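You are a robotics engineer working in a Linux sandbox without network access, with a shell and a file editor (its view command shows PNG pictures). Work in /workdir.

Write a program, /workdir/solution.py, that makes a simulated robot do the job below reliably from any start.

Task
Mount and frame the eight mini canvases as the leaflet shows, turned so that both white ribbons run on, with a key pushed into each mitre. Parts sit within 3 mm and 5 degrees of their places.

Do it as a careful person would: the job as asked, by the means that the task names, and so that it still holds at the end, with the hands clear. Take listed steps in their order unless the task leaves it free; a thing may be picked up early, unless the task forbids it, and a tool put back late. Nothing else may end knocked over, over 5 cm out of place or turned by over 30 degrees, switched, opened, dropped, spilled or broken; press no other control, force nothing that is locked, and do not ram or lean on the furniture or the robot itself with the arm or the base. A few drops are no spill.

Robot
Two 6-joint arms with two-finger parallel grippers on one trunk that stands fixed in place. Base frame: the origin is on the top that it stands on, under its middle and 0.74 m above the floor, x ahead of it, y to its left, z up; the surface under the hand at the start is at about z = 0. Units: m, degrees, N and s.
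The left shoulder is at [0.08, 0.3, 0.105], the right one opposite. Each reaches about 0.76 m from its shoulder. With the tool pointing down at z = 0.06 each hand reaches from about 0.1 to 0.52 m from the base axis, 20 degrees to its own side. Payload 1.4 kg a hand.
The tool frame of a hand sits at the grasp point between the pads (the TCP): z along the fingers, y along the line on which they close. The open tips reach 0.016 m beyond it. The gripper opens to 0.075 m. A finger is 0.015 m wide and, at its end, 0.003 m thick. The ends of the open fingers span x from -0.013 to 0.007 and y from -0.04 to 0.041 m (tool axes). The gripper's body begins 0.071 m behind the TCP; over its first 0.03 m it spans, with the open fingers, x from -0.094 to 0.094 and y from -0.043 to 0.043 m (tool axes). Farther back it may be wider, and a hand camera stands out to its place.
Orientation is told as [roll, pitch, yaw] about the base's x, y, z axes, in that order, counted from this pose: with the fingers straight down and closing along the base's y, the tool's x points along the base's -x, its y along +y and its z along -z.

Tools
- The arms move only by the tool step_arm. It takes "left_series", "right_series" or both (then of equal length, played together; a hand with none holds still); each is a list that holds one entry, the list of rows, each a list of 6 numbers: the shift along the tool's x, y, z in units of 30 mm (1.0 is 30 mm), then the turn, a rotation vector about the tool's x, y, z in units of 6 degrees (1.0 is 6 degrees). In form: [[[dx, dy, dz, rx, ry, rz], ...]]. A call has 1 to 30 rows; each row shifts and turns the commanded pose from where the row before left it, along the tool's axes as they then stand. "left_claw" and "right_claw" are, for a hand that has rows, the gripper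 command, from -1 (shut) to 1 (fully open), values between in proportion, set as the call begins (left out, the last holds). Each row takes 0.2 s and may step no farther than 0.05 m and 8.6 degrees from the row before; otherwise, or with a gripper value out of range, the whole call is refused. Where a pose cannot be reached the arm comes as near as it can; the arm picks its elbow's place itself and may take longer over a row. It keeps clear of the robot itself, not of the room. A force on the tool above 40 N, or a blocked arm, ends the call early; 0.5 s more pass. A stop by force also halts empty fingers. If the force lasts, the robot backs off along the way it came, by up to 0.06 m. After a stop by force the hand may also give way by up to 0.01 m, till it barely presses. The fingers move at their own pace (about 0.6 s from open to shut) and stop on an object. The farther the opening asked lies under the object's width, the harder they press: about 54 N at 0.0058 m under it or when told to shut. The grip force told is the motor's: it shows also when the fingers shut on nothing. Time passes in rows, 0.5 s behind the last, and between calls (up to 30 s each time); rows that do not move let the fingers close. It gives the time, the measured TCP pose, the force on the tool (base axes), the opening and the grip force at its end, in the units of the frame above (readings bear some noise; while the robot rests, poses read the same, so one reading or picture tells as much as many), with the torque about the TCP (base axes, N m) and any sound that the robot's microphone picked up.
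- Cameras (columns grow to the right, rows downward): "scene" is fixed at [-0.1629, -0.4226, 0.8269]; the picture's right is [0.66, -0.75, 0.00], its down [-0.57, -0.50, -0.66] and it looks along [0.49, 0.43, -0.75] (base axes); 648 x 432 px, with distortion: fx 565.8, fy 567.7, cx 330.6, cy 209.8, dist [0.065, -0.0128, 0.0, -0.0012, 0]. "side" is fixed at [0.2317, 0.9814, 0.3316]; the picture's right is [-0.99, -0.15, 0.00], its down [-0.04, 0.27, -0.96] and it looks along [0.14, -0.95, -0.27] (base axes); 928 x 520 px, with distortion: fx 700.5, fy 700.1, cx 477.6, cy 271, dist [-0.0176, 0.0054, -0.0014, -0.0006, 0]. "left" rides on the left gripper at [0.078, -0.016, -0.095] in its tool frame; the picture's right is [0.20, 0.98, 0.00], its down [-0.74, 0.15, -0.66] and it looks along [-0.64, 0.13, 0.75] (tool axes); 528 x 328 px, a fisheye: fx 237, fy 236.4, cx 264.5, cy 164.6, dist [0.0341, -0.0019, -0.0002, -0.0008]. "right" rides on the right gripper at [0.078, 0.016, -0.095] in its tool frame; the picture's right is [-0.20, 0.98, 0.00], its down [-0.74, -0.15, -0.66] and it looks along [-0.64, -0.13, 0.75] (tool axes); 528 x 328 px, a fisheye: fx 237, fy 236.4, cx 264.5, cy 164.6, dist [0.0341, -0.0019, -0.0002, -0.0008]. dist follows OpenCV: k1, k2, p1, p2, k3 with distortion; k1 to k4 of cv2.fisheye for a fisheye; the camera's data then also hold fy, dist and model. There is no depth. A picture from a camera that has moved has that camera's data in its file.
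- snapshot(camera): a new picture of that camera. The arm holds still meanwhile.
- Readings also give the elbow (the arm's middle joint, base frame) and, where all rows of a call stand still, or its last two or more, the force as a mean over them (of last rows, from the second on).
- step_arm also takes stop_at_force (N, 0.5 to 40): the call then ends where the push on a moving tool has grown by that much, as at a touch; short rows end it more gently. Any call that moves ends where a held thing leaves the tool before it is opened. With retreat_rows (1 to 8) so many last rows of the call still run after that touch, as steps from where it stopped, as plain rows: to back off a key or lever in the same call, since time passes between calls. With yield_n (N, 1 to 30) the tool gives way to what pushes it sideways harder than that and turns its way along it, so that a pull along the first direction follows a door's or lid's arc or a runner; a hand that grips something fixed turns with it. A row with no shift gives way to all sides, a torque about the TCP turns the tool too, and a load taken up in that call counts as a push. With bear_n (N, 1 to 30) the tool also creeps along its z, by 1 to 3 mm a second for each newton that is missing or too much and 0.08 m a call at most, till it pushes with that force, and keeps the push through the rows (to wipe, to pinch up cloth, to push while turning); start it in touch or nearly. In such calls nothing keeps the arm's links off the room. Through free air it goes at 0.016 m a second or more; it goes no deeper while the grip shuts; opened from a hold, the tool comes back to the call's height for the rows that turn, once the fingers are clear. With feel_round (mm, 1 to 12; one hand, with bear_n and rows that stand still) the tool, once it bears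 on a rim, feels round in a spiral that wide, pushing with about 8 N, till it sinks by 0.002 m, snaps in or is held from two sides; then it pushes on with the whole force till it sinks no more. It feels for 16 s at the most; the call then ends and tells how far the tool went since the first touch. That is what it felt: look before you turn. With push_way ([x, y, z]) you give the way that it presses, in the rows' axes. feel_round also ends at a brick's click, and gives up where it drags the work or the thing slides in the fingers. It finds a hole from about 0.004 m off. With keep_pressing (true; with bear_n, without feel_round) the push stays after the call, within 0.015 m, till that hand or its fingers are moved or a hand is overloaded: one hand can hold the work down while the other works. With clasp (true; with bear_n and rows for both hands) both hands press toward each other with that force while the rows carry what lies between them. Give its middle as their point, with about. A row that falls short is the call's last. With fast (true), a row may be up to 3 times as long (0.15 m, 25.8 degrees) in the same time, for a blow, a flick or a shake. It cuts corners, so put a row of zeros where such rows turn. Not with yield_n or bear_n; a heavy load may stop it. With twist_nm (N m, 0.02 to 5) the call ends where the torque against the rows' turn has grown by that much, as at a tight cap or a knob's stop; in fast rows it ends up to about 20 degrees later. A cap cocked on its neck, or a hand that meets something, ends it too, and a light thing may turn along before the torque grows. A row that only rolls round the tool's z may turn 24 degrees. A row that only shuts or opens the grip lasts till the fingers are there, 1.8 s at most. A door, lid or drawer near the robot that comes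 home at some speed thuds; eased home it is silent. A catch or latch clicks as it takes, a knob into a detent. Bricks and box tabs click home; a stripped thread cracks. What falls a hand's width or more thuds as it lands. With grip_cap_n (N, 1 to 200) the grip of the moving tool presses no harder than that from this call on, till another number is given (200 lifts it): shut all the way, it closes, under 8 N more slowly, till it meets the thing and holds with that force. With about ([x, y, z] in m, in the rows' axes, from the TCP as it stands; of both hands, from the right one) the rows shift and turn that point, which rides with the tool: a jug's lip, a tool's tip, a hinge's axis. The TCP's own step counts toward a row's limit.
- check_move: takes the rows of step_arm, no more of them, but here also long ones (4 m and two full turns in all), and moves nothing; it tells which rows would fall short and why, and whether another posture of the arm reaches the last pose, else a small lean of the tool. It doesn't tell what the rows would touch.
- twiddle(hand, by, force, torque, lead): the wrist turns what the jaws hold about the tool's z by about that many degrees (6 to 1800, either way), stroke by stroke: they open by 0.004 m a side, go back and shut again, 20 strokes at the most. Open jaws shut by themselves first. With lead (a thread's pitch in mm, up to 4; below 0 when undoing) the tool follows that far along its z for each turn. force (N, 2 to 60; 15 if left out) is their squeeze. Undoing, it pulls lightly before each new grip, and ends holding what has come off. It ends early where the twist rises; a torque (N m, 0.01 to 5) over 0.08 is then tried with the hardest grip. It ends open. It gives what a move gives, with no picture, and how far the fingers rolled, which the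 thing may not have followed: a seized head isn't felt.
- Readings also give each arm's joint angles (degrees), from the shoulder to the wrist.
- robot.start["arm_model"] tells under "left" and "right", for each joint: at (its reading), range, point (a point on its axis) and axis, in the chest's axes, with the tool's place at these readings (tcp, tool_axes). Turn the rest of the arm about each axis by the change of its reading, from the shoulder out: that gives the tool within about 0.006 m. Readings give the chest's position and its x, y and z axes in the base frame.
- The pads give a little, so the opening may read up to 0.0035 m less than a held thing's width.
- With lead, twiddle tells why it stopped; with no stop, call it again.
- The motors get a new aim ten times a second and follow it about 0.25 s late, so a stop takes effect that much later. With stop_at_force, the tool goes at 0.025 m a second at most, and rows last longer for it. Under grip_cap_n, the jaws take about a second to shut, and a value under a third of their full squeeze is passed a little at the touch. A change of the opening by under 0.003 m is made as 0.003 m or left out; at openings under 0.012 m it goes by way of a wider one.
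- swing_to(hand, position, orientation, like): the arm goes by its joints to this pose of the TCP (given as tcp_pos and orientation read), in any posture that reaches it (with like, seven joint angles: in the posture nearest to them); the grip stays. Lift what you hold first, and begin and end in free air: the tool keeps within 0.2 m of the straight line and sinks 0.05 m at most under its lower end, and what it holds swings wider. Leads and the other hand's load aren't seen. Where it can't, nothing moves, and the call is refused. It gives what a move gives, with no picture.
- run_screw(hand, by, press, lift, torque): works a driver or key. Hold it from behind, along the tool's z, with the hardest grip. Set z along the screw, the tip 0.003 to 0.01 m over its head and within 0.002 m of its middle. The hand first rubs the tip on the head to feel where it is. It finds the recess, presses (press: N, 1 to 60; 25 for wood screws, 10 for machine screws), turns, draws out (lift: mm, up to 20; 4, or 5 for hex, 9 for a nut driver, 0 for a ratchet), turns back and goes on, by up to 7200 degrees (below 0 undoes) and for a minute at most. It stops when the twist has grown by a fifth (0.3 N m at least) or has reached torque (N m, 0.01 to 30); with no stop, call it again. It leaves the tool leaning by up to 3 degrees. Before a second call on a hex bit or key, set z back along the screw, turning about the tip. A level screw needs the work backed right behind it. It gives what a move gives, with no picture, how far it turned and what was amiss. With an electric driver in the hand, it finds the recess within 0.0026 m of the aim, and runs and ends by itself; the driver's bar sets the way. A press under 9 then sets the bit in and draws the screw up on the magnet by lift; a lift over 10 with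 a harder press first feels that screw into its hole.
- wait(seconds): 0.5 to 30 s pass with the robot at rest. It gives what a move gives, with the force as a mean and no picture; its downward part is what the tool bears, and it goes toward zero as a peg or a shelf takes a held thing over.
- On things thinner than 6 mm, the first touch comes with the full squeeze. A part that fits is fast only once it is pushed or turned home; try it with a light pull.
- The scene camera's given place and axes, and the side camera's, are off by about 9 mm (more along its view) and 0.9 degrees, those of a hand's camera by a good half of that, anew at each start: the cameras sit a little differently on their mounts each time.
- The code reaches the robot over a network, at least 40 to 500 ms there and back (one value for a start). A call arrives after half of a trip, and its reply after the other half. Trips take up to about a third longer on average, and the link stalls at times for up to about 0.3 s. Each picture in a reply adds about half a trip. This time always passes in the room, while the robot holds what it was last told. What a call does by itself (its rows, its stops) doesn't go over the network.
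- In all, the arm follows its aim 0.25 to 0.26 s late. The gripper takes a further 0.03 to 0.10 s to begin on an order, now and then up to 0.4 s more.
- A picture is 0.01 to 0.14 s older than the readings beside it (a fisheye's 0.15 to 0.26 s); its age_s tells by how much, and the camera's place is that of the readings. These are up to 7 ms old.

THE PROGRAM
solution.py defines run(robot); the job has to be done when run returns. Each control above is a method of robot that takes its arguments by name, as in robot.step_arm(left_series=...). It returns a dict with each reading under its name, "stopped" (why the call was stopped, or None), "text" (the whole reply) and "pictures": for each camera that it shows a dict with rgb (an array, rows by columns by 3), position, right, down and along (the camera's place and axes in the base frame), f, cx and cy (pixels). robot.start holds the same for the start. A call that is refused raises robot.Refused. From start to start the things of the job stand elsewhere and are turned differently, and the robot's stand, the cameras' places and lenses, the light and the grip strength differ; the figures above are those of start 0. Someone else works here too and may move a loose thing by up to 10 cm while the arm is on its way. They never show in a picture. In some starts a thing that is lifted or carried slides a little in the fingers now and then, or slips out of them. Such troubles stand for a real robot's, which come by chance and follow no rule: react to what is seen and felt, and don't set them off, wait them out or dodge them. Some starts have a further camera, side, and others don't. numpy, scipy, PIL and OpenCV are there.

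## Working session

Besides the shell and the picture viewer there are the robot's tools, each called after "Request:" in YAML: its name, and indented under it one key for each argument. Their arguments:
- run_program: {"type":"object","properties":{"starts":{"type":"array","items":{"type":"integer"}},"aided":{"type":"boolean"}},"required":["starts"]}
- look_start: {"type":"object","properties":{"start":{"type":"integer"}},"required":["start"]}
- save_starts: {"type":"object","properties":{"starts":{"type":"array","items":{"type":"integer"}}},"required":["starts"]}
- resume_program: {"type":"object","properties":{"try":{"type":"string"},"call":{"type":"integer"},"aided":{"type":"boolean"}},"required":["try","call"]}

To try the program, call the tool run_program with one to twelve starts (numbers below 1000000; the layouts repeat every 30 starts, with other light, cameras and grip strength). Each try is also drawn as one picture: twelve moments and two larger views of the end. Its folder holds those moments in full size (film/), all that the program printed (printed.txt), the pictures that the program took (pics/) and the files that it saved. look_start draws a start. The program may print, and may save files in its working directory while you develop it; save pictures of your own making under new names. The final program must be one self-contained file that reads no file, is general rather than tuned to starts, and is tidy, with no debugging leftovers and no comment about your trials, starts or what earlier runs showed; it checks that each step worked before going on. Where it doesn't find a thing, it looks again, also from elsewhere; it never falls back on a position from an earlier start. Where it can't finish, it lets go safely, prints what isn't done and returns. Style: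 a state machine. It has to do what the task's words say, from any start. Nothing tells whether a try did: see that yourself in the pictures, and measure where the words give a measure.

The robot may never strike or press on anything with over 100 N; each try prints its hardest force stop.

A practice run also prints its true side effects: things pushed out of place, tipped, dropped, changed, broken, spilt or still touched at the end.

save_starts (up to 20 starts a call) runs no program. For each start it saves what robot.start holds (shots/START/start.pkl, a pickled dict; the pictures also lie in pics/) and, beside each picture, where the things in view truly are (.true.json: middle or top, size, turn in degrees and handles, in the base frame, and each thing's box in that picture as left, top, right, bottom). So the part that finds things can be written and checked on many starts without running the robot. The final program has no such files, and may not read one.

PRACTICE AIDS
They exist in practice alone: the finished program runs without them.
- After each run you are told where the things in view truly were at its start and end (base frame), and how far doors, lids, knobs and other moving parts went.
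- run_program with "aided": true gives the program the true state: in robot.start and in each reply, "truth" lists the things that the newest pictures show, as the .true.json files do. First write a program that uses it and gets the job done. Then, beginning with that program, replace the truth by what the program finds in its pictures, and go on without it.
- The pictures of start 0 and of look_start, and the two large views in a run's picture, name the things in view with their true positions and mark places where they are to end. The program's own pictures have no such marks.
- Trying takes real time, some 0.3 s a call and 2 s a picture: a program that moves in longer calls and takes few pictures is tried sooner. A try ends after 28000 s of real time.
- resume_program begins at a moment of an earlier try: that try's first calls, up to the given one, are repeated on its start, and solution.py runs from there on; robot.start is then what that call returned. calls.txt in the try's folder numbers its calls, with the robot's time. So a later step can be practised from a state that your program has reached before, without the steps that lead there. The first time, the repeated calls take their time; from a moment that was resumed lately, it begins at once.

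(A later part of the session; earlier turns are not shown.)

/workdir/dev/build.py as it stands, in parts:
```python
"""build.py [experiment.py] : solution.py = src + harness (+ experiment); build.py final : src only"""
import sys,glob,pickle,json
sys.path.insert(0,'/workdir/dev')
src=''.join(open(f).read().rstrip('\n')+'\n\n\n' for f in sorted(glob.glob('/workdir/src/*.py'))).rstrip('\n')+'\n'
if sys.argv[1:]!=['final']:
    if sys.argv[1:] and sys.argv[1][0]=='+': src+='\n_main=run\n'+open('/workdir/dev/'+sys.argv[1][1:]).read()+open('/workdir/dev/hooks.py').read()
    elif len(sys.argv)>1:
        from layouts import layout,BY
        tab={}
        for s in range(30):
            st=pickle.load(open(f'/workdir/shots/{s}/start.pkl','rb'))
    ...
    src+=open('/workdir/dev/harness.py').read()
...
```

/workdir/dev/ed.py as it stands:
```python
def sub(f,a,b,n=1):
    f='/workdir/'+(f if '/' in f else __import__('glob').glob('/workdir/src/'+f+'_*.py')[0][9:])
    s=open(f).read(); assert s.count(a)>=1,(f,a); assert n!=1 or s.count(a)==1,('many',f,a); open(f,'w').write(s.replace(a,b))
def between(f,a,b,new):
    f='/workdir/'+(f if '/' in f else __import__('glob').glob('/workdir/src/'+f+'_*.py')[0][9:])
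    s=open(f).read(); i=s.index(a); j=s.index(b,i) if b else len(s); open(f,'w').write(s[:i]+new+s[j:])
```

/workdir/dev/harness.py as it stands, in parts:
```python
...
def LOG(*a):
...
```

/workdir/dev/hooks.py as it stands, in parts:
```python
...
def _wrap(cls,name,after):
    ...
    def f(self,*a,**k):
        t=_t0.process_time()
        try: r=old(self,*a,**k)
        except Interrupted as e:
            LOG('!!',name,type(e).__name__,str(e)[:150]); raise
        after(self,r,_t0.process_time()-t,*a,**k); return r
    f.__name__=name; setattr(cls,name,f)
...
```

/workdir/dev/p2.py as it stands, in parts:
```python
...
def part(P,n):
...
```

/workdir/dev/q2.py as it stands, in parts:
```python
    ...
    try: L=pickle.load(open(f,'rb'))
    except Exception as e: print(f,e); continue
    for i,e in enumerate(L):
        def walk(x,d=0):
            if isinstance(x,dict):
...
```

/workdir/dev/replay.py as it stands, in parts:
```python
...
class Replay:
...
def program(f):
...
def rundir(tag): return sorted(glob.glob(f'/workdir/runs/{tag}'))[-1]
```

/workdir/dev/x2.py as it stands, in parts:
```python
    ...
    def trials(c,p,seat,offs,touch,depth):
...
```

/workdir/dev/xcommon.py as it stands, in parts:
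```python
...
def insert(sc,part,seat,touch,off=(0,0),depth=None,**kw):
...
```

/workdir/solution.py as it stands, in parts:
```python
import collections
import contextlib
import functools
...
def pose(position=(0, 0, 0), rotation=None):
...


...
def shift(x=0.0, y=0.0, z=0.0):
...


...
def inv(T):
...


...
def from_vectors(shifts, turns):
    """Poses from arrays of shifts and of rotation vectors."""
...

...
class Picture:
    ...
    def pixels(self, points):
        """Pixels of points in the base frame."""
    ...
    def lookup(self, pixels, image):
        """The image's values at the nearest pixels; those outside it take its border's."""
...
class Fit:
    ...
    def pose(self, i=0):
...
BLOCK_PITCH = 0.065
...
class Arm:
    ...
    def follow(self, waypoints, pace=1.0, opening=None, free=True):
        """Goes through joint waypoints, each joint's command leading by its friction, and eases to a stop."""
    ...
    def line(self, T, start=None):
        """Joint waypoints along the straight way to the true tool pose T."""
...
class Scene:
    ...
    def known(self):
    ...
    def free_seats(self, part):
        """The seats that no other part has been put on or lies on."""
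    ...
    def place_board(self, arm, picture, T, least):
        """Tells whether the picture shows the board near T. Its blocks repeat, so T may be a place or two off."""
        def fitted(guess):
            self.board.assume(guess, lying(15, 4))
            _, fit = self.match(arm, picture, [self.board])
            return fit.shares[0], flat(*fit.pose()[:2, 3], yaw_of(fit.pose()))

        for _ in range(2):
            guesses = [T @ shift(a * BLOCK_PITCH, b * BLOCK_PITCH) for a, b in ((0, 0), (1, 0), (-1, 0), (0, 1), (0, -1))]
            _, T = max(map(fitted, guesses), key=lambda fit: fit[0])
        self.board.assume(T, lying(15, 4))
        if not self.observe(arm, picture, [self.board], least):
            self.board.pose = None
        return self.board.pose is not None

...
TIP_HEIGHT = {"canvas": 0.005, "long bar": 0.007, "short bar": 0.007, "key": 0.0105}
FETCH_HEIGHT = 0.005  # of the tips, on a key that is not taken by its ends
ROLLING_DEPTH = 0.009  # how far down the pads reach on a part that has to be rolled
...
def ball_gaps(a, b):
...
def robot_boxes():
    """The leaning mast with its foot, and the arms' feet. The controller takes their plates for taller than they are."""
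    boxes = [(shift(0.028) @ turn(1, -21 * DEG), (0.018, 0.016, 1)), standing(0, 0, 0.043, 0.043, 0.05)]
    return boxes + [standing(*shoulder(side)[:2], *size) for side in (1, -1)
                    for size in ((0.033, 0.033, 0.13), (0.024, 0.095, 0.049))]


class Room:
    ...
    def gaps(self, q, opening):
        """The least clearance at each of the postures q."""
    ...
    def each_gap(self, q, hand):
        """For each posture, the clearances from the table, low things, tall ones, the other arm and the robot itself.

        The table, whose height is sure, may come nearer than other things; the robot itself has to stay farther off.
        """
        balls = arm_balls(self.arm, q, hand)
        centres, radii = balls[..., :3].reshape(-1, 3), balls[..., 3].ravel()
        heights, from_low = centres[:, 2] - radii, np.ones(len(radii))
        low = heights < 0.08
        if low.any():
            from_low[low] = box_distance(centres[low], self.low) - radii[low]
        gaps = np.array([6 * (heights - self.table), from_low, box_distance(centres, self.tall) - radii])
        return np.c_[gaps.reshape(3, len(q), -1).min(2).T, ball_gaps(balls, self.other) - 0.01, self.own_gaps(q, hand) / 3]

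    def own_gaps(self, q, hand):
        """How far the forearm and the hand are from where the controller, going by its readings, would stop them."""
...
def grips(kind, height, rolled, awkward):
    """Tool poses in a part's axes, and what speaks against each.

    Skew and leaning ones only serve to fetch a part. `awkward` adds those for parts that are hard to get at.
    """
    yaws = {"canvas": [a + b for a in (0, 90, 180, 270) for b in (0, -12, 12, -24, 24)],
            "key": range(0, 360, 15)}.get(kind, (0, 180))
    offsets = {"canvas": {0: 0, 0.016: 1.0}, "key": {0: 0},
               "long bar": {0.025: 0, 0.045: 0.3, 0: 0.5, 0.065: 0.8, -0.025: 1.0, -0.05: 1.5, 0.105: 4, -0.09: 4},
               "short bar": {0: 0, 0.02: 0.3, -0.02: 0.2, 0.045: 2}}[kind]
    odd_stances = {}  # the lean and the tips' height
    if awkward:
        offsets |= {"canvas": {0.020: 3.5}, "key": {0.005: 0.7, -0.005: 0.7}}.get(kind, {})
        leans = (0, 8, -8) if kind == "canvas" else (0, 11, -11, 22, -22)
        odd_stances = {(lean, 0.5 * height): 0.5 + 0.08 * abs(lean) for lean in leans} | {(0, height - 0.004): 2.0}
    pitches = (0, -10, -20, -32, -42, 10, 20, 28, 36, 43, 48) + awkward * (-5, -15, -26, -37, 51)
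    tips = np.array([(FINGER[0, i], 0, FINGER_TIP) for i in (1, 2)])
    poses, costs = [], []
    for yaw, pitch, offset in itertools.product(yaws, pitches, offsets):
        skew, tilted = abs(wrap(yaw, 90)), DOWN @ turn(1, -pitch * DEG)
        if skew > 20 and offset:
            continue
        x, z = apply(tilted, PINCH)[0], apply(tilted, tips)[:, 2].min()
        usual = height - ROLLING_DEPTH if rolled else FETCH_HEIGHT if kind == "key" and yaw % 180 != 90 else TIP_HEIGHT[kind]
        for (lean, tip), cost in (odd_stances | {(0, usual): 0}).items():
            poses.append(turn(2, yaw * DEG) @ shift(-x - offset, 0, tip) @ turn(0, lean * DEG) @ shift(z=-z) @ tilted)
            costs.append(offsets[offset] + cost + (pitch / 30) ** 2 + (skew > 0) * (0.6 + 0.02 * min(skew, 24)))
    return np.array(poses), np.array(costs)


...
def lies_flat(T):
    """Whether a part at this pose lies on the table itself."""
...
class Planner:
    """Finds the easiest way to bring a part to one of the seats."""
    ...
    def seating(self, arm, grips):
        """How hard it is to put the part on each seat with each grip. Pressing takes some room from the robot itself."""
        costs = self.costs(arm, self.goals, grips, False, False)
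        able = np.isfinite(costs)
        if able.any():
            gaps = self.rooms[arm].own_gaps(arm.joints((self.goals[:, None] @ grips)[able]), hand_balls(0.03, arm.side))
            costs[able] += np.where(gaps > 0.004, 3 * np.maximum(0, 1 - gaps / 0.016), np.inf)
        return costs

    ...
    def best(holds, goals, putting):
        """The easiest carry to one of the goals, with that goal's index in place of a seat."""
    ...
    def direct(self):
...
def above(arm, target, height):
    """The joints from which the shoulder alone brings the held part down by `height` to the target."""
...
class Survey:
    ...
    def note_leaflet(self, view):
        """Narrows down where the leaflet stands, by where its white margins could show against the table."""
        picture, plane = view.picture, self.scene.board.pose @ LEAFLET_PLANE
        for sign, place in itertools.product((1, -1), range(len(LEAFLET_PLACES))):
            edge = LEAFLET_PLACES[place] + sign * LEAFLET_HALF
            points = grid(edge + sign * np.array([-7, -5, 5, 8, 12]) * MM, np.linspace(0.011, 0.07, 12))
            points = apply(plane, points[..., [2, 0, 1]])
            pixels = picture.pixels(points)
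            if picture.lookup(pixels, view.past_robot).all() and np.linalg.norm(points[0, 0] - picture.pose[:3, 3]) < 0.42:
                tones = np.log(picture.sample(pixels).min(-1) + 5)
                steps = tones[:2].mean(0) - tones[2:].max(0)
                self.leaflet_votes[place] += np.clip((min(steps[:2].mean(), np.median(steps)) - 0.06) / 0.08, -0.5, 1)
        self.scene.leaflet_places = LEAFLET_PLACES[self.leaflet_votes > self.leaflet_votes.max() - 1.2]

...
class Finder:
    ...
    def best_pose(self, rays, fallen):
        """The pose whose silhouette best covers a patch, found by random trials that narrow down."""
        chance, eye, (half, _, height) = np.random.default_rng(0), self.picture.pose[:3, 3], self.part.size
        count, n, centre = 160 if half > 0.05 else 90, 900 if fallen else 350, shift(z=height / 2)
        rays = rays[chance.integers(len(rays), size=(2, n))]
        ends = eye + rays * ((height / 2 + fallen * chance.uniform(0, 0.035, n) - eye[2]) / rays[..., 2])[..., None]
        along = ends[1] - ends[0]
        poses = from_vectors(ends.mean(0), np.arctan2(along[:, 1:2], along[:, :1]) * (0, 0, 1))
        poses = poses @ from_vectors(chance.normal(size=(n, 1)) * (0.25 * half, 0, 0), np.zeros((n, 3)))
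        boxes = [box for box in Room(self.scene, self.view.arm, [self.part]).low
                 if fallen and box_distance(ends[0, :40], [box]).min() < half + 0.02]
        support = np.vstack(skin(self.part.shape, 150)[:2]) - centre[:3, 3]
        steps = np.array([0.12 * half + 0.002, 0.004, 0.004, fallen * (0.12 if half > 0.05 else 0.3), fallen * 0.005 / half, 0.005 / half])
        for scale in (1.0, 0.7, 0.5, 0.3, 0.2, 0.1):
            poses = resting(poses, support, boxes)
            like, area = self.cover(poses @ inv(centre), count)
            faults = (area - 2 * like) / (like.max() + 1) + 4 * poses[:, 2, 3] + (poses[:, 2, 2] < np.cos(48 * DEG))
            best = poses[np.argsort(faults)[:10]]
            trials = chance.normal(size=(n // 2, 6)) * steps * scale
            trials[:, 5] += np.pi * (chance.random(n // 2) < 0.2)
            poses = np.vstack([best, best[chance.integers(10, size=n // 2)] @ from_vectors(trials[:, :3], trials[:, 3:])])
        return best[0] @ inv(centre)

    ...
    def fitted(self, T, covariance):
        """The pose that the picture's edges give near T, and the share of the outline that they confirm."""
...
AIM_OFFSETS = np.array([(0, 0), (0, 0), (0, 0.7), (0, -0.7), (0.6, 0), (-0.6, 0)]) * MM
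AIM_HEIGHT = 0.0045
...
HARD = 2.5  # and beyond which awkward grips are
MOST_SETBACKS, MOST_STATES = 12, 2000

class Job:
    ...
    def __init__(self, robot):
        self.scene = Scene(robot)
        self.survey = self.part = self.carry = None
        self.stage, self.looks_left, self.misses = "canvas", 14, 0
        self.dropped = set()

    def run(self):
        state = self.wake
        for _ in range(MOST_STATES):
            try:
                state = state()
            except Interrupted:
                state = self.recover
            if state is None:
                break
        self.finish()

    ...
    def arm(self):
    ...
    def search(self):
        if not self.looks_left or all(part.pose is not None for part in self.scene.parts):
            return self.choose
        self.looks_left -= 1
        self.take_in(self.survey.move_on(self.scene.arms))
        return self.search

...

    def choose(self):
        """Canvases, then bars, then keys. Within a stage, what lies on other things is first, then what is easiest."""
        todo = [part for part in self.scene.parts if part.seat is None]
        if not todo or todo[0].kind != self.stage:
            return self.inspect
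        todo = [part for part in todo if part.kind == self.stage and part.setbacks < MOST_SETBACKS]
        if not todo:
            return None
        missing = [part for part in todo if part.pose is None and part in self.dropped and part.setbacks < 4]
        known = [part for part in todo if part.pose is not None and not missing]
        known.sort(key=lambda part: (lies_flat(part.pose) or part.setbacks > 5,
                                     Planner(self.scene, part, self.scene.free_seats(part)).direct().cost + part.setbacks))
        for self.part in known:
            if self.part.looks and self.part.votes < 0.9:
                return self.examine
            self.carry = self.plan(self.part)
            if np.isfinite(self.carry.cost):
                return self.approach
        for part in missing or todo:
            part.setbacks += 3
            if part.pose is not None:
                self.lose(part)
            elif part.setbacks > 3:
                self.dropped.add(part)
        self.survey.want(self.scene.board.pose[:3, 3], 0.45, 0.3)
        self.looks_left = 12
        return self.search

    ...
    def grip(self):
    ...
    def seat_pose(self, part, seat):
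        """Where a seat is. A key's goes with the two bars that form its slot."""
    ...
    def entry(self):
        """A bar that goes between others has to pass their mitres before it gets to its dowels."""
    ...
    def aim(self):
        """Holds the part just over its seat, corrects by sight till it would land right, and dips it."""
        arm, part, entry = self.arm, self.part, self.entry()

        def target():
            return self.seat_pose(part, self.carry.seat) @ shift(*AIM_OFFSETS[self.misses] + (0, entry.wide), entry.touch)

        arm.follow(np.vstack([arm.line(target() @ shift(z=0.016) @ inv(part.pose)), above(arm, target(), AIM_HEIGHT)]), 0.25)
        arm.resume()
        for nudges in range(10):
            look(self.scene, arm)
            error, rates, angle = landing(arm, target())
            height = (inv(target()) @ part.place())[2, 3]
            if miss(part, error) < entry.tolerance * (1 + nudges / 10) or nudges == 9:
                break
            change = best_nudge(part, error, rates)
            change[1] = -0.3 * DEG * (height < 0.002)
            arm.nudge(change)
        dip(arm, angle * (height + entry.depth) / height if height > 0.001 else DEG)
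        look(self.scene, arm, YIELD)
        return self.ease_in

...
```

```bash
cd /workdir/dev && python - <<'E'
from ed import *
sub('a','import collections\n','''"""Mounts eight mini canvases on their board, frames them with four bars and pushes a key into each mitre.

The joints are soft and their readings are off, so everything is measured with the hand cameras: solid models are
fitted to the edges in each picture, and one Kalman filter follows the parts, the board and the arms' calibration.
The job itself is the state machine `Job`, at the end of this file.
"""

import collections
''')
sub('g','''            guesses = [T @ shift(a * BLOCK_PITCH, b * BLOCK_PITCH) for a, b in ((0, 0), (1, 0), (-1, 0), (0, 1), (0, -1))]
            _, T = max(map(fitted, guesses), key=lambda fit: fit[0])
''','''            steps = BLOCK_PITCH * np.array([(0, 0), (1, 0), (-1, 0), (0, 1), (0, -1)])
            _, T = max((fitted(T @ shift(*step)) for step in steps), key=lambda fit: fit[0])
''')
sub('h','''"""The leaning mast with its foot, and the arms' feet. The controller takes their plates for taller than they are."""''',
 '''"""The leaning mast with its foot, and the arms' feet, whose plates are as tall as the controller takes them."""''')
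sub('h','''        return np.c_[gaps.reshape(3, len(q), -1).min(2).T, ball_gaps(balls, self.other) - 0.01, self.own_gaps(q, hand) / 3]
''','''        gaps = gaps.reshape(3, len(q), -1).min(2).T
        return np.c_[gaps, ball_gaps(balls, self.other) - 0.01, self.own_gaps(q, hand) / 3]
''')
sub('h','''        usual = height - ROLLING_DEPTH if rolled else FETCH_HEIGHT if kind == "key" and yaw % 180 != 90 else TIP_HEIGHT[kind]
        for (lean, tip), cost in (odd_stances | {(0, usual): 0}).items():
''','''        upright = FETCH_HEIGHT if kind == "key" and yaw % 180 != 90 else TIP_HEIGHT[kind]
        for (lean, tip), cost in (odd_stances | {(0, height - ROLLING_DEPTH if rolled else upright): 0}).items():
''')
sub('h','''"""How hard it is to put the part on each seat with each grip. Pressing takes some room from the robot itself."""''',
 '''"""How hard it is to put the part on each seat with each grip. Pressing needs room from the robot itself."""''')
sub('j','''            pixels = picture.pixels(points)
            if picture.lookup(pixels, view.past_robot).all() and np.linalg.norm(points[0, 0] - picture.pose[:3, 3]) < 0.42:
''','''            pixels, distance = picture.pixels(points), np.linalg.norm(points[0, 0] - picture.pose[:3, 3])
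            if picture.lookup(pixels, view.past_robot).all() and distance < 0.42:
''')
sub('k','''        steps = np.array([0.12 * half + 0.002, 0.004, 0.004, fallen * (0.12 if half > 0.05 else 0.3), fallen * 0.005 / half, 0.005 / half])
''','''        roll, pitch = fallen * (0.12 if half > 0.05 else 0.3), fallen * 0.005 / half
        steps = np.array([0.12 * half + 0.002, 0.004, 0.004, roll, pitch, 0.005 / half])
''')
sub('k','''            poses = np.vstack([best, best[chance.integers(10, size=n // 2)] @ from_vectors(trials[:, :3], trials[:, 3:])])
''','''            parents = best[chance.integers(10, size=n // 2)]
            poses = np.vstack([best, parents @ from_vectors(trials[:, :3], trials[:, 3:])])
''')
sub('l','''        known.sort(key=lambda part: (lies_flat(part.pose) or part.setbacks > 5,
                                     Planner(self.scene, part, self.scene.free_seats(part)).direct().cost + part.setbacks))
        for self.part in known:
''','''        for self.part in sorted(known, key=self.rank):
''')
sub('l','''    def choose(self):
        """Canvases, then bars, then keys. Within a stage, what lies on other things is first, then what is easiest."""
''','''    def rank(self, part):
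        """What lies on other things is first, then what is easiest."""
        cost = Planner(self.scene, part, self.scene.free_seats(part)).direct().cost
        return lies_flat(part.pose) or part.setbacks > 5, cost + part.setbacks

    def choose(self):
        """Keeps to the leaflet's order: canvases, then bars, then keys."""
''')
sub('l','''        def target():
            return self.seat_pose(part, self.carry.seat) @ shift(*AIM_OFFSETS[self.misses] + (0, entry.wide), entry.touch)

        arm.follow(np.vstack([arm.line(target() @ shift(z=0.016) @ inv(part.pose)), above(arm, target(), AIM_HEIGHT)]), 0.25)
''','''        offset = shift(*AIM_OFFSETS[self.misses] + (0, entry.wide), entry.touch)

        def target():
            return self.seat_pose(part, self.carry.seat) @ offset

        way_down = arm.line(target() @ shift(z=0.016) @ inv(part.pose))
        arm.follow(np.vstack([way_down, above(arm, target(), AIM_HEIGHT)]), 0.25)
''')
sub('l','''        arm, part, entry = self.arm, self.part, self.entry()

        offset =''','''        arm, part, entry = self.arm, self.part, self.entry()
        offset =''')
sub('l','''            except Interrupted:
                state = self.recover
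''','''            except Exception as trouble:  # whatever cuts a step short, the job goes on from where things stand
                print(f"The step '{state.__name__}' was cut short: {trouble!r}")
                self.troubles += 1
                state = self.recover if self.troubles < MOST_TROUBLES else None
''')
sub('l','MOST_SETBACKS, MOST_STATES = 12, 2000','MOST_SETBACKS, MOST_TROUBLES, MOST_STATES = 12, 60, 2000')
sub('l','''        self.stage, self.looks_left, self.misses = "canvas", 14, 0
''','''        self.stage, self.looks_left, self.misses, self.troubles = "canvas", 14, 0, 0
''')
sub('l','''            self.looks_left -= 1
            return None if self.looks_left < 0 else self.find_board if self.survey else self.wake
''','''            return self.find_board if self.survey else self.wake
''')
sub('dev/hooks.py','''        except Interrupted as e:
            LOG('!!',name,type(e).__name__,str(e)[:150]); raise
''','''        except Exception as e:
            LOG('!!',name,type(e).__name__,str(e)[:150] if isinstance(e,Interrupted) else _tb.format_exc()); raise
''')
E
cd /workdir; python dev/build.py final; python dev/unused.py; awk 'length>120 {print FNR": "$0}' solution.py; python dev/build.py; cat > /tmp/t.py <<'E'
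import sys; sys.path.insert(0,'/workdir/dev')
from replay import *
d=rundir('027_start202'); g=program('/workdir/solution.py'); R=Replay(d,120)
try: g['run'](R)
except Done: pass
E
export OMP_NUM_THREADS=1 OPENBLAS_NUM_THREADS=1; python /tmp/t.py | tail -25 | cut -c1-160
```

```text
unused ['_']
undefined set()
[4 10s] wake -> find_board  
[6 15s] find_board -> calibrate (0.318 -0.125 0.000 y2 t0) 
[8 18s]    found key (0.347 -0.325 0.000 y-171 t0) 
[11 29s]    found key (0.498 0.109 0.000 y-89 t0) 
[11 29s]    found blue canvas (0.385 0.120 -0.000 y-110 t0) 
[11 29s] calibrate -> search  
[13 33s]    found orange canvas (0.246 0.168 0.000 y-135 t0) 
[13 33s] search -> search missing purp,teal,gree,pink,red ,yell,long,long,shor,shor,key,key 
[15 38s] search -> search missing purp,teal,gree,pink,red ,yell,long,long,shor,shor,key,key 
[17 44s] search -> search missing purp,teal,gree,pink,red ,yell,long,long,shor,shor,key,key 
[19 49s]    found pink canvas (0.525 0.213 0.000 y15 t0) 
[19 49s] search -> search missing purp,teal,gree,red ,yell,long,long,shor,shor,key,key 
[21 56s]    found key (0.433 -0.364 0.000 y70 t0) 
[21 56s]    found short bar (0.267 -0.426 0.000 y-65 t0) 
[21 56s]    found teal canvas (0.582 -0.454 -0.000 y-141 t0) 
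[21 56s] search -> search missing purp,gree,red ,yell,long,long,shor,key 
[24 66s]    found purple canvas (0.142 -0.365 -0.000 y4 t0) 
[24 66s] search -> search missing gree,red ,yell,long,long,shor,key 
DIVERGED at 26 step_arm swing_to
```

```bash
cd /workdir && rm -rf /tmp/src_028 && cp -r src /tmp/src_028 && tail -5 solution.py
```

```text
    global _R
    _R = _Rec(robot)
    try: _main(_R)
    except Exception:
        LOG(_tb.format_exc()); print(_tb.format_exc()[-300:])
```

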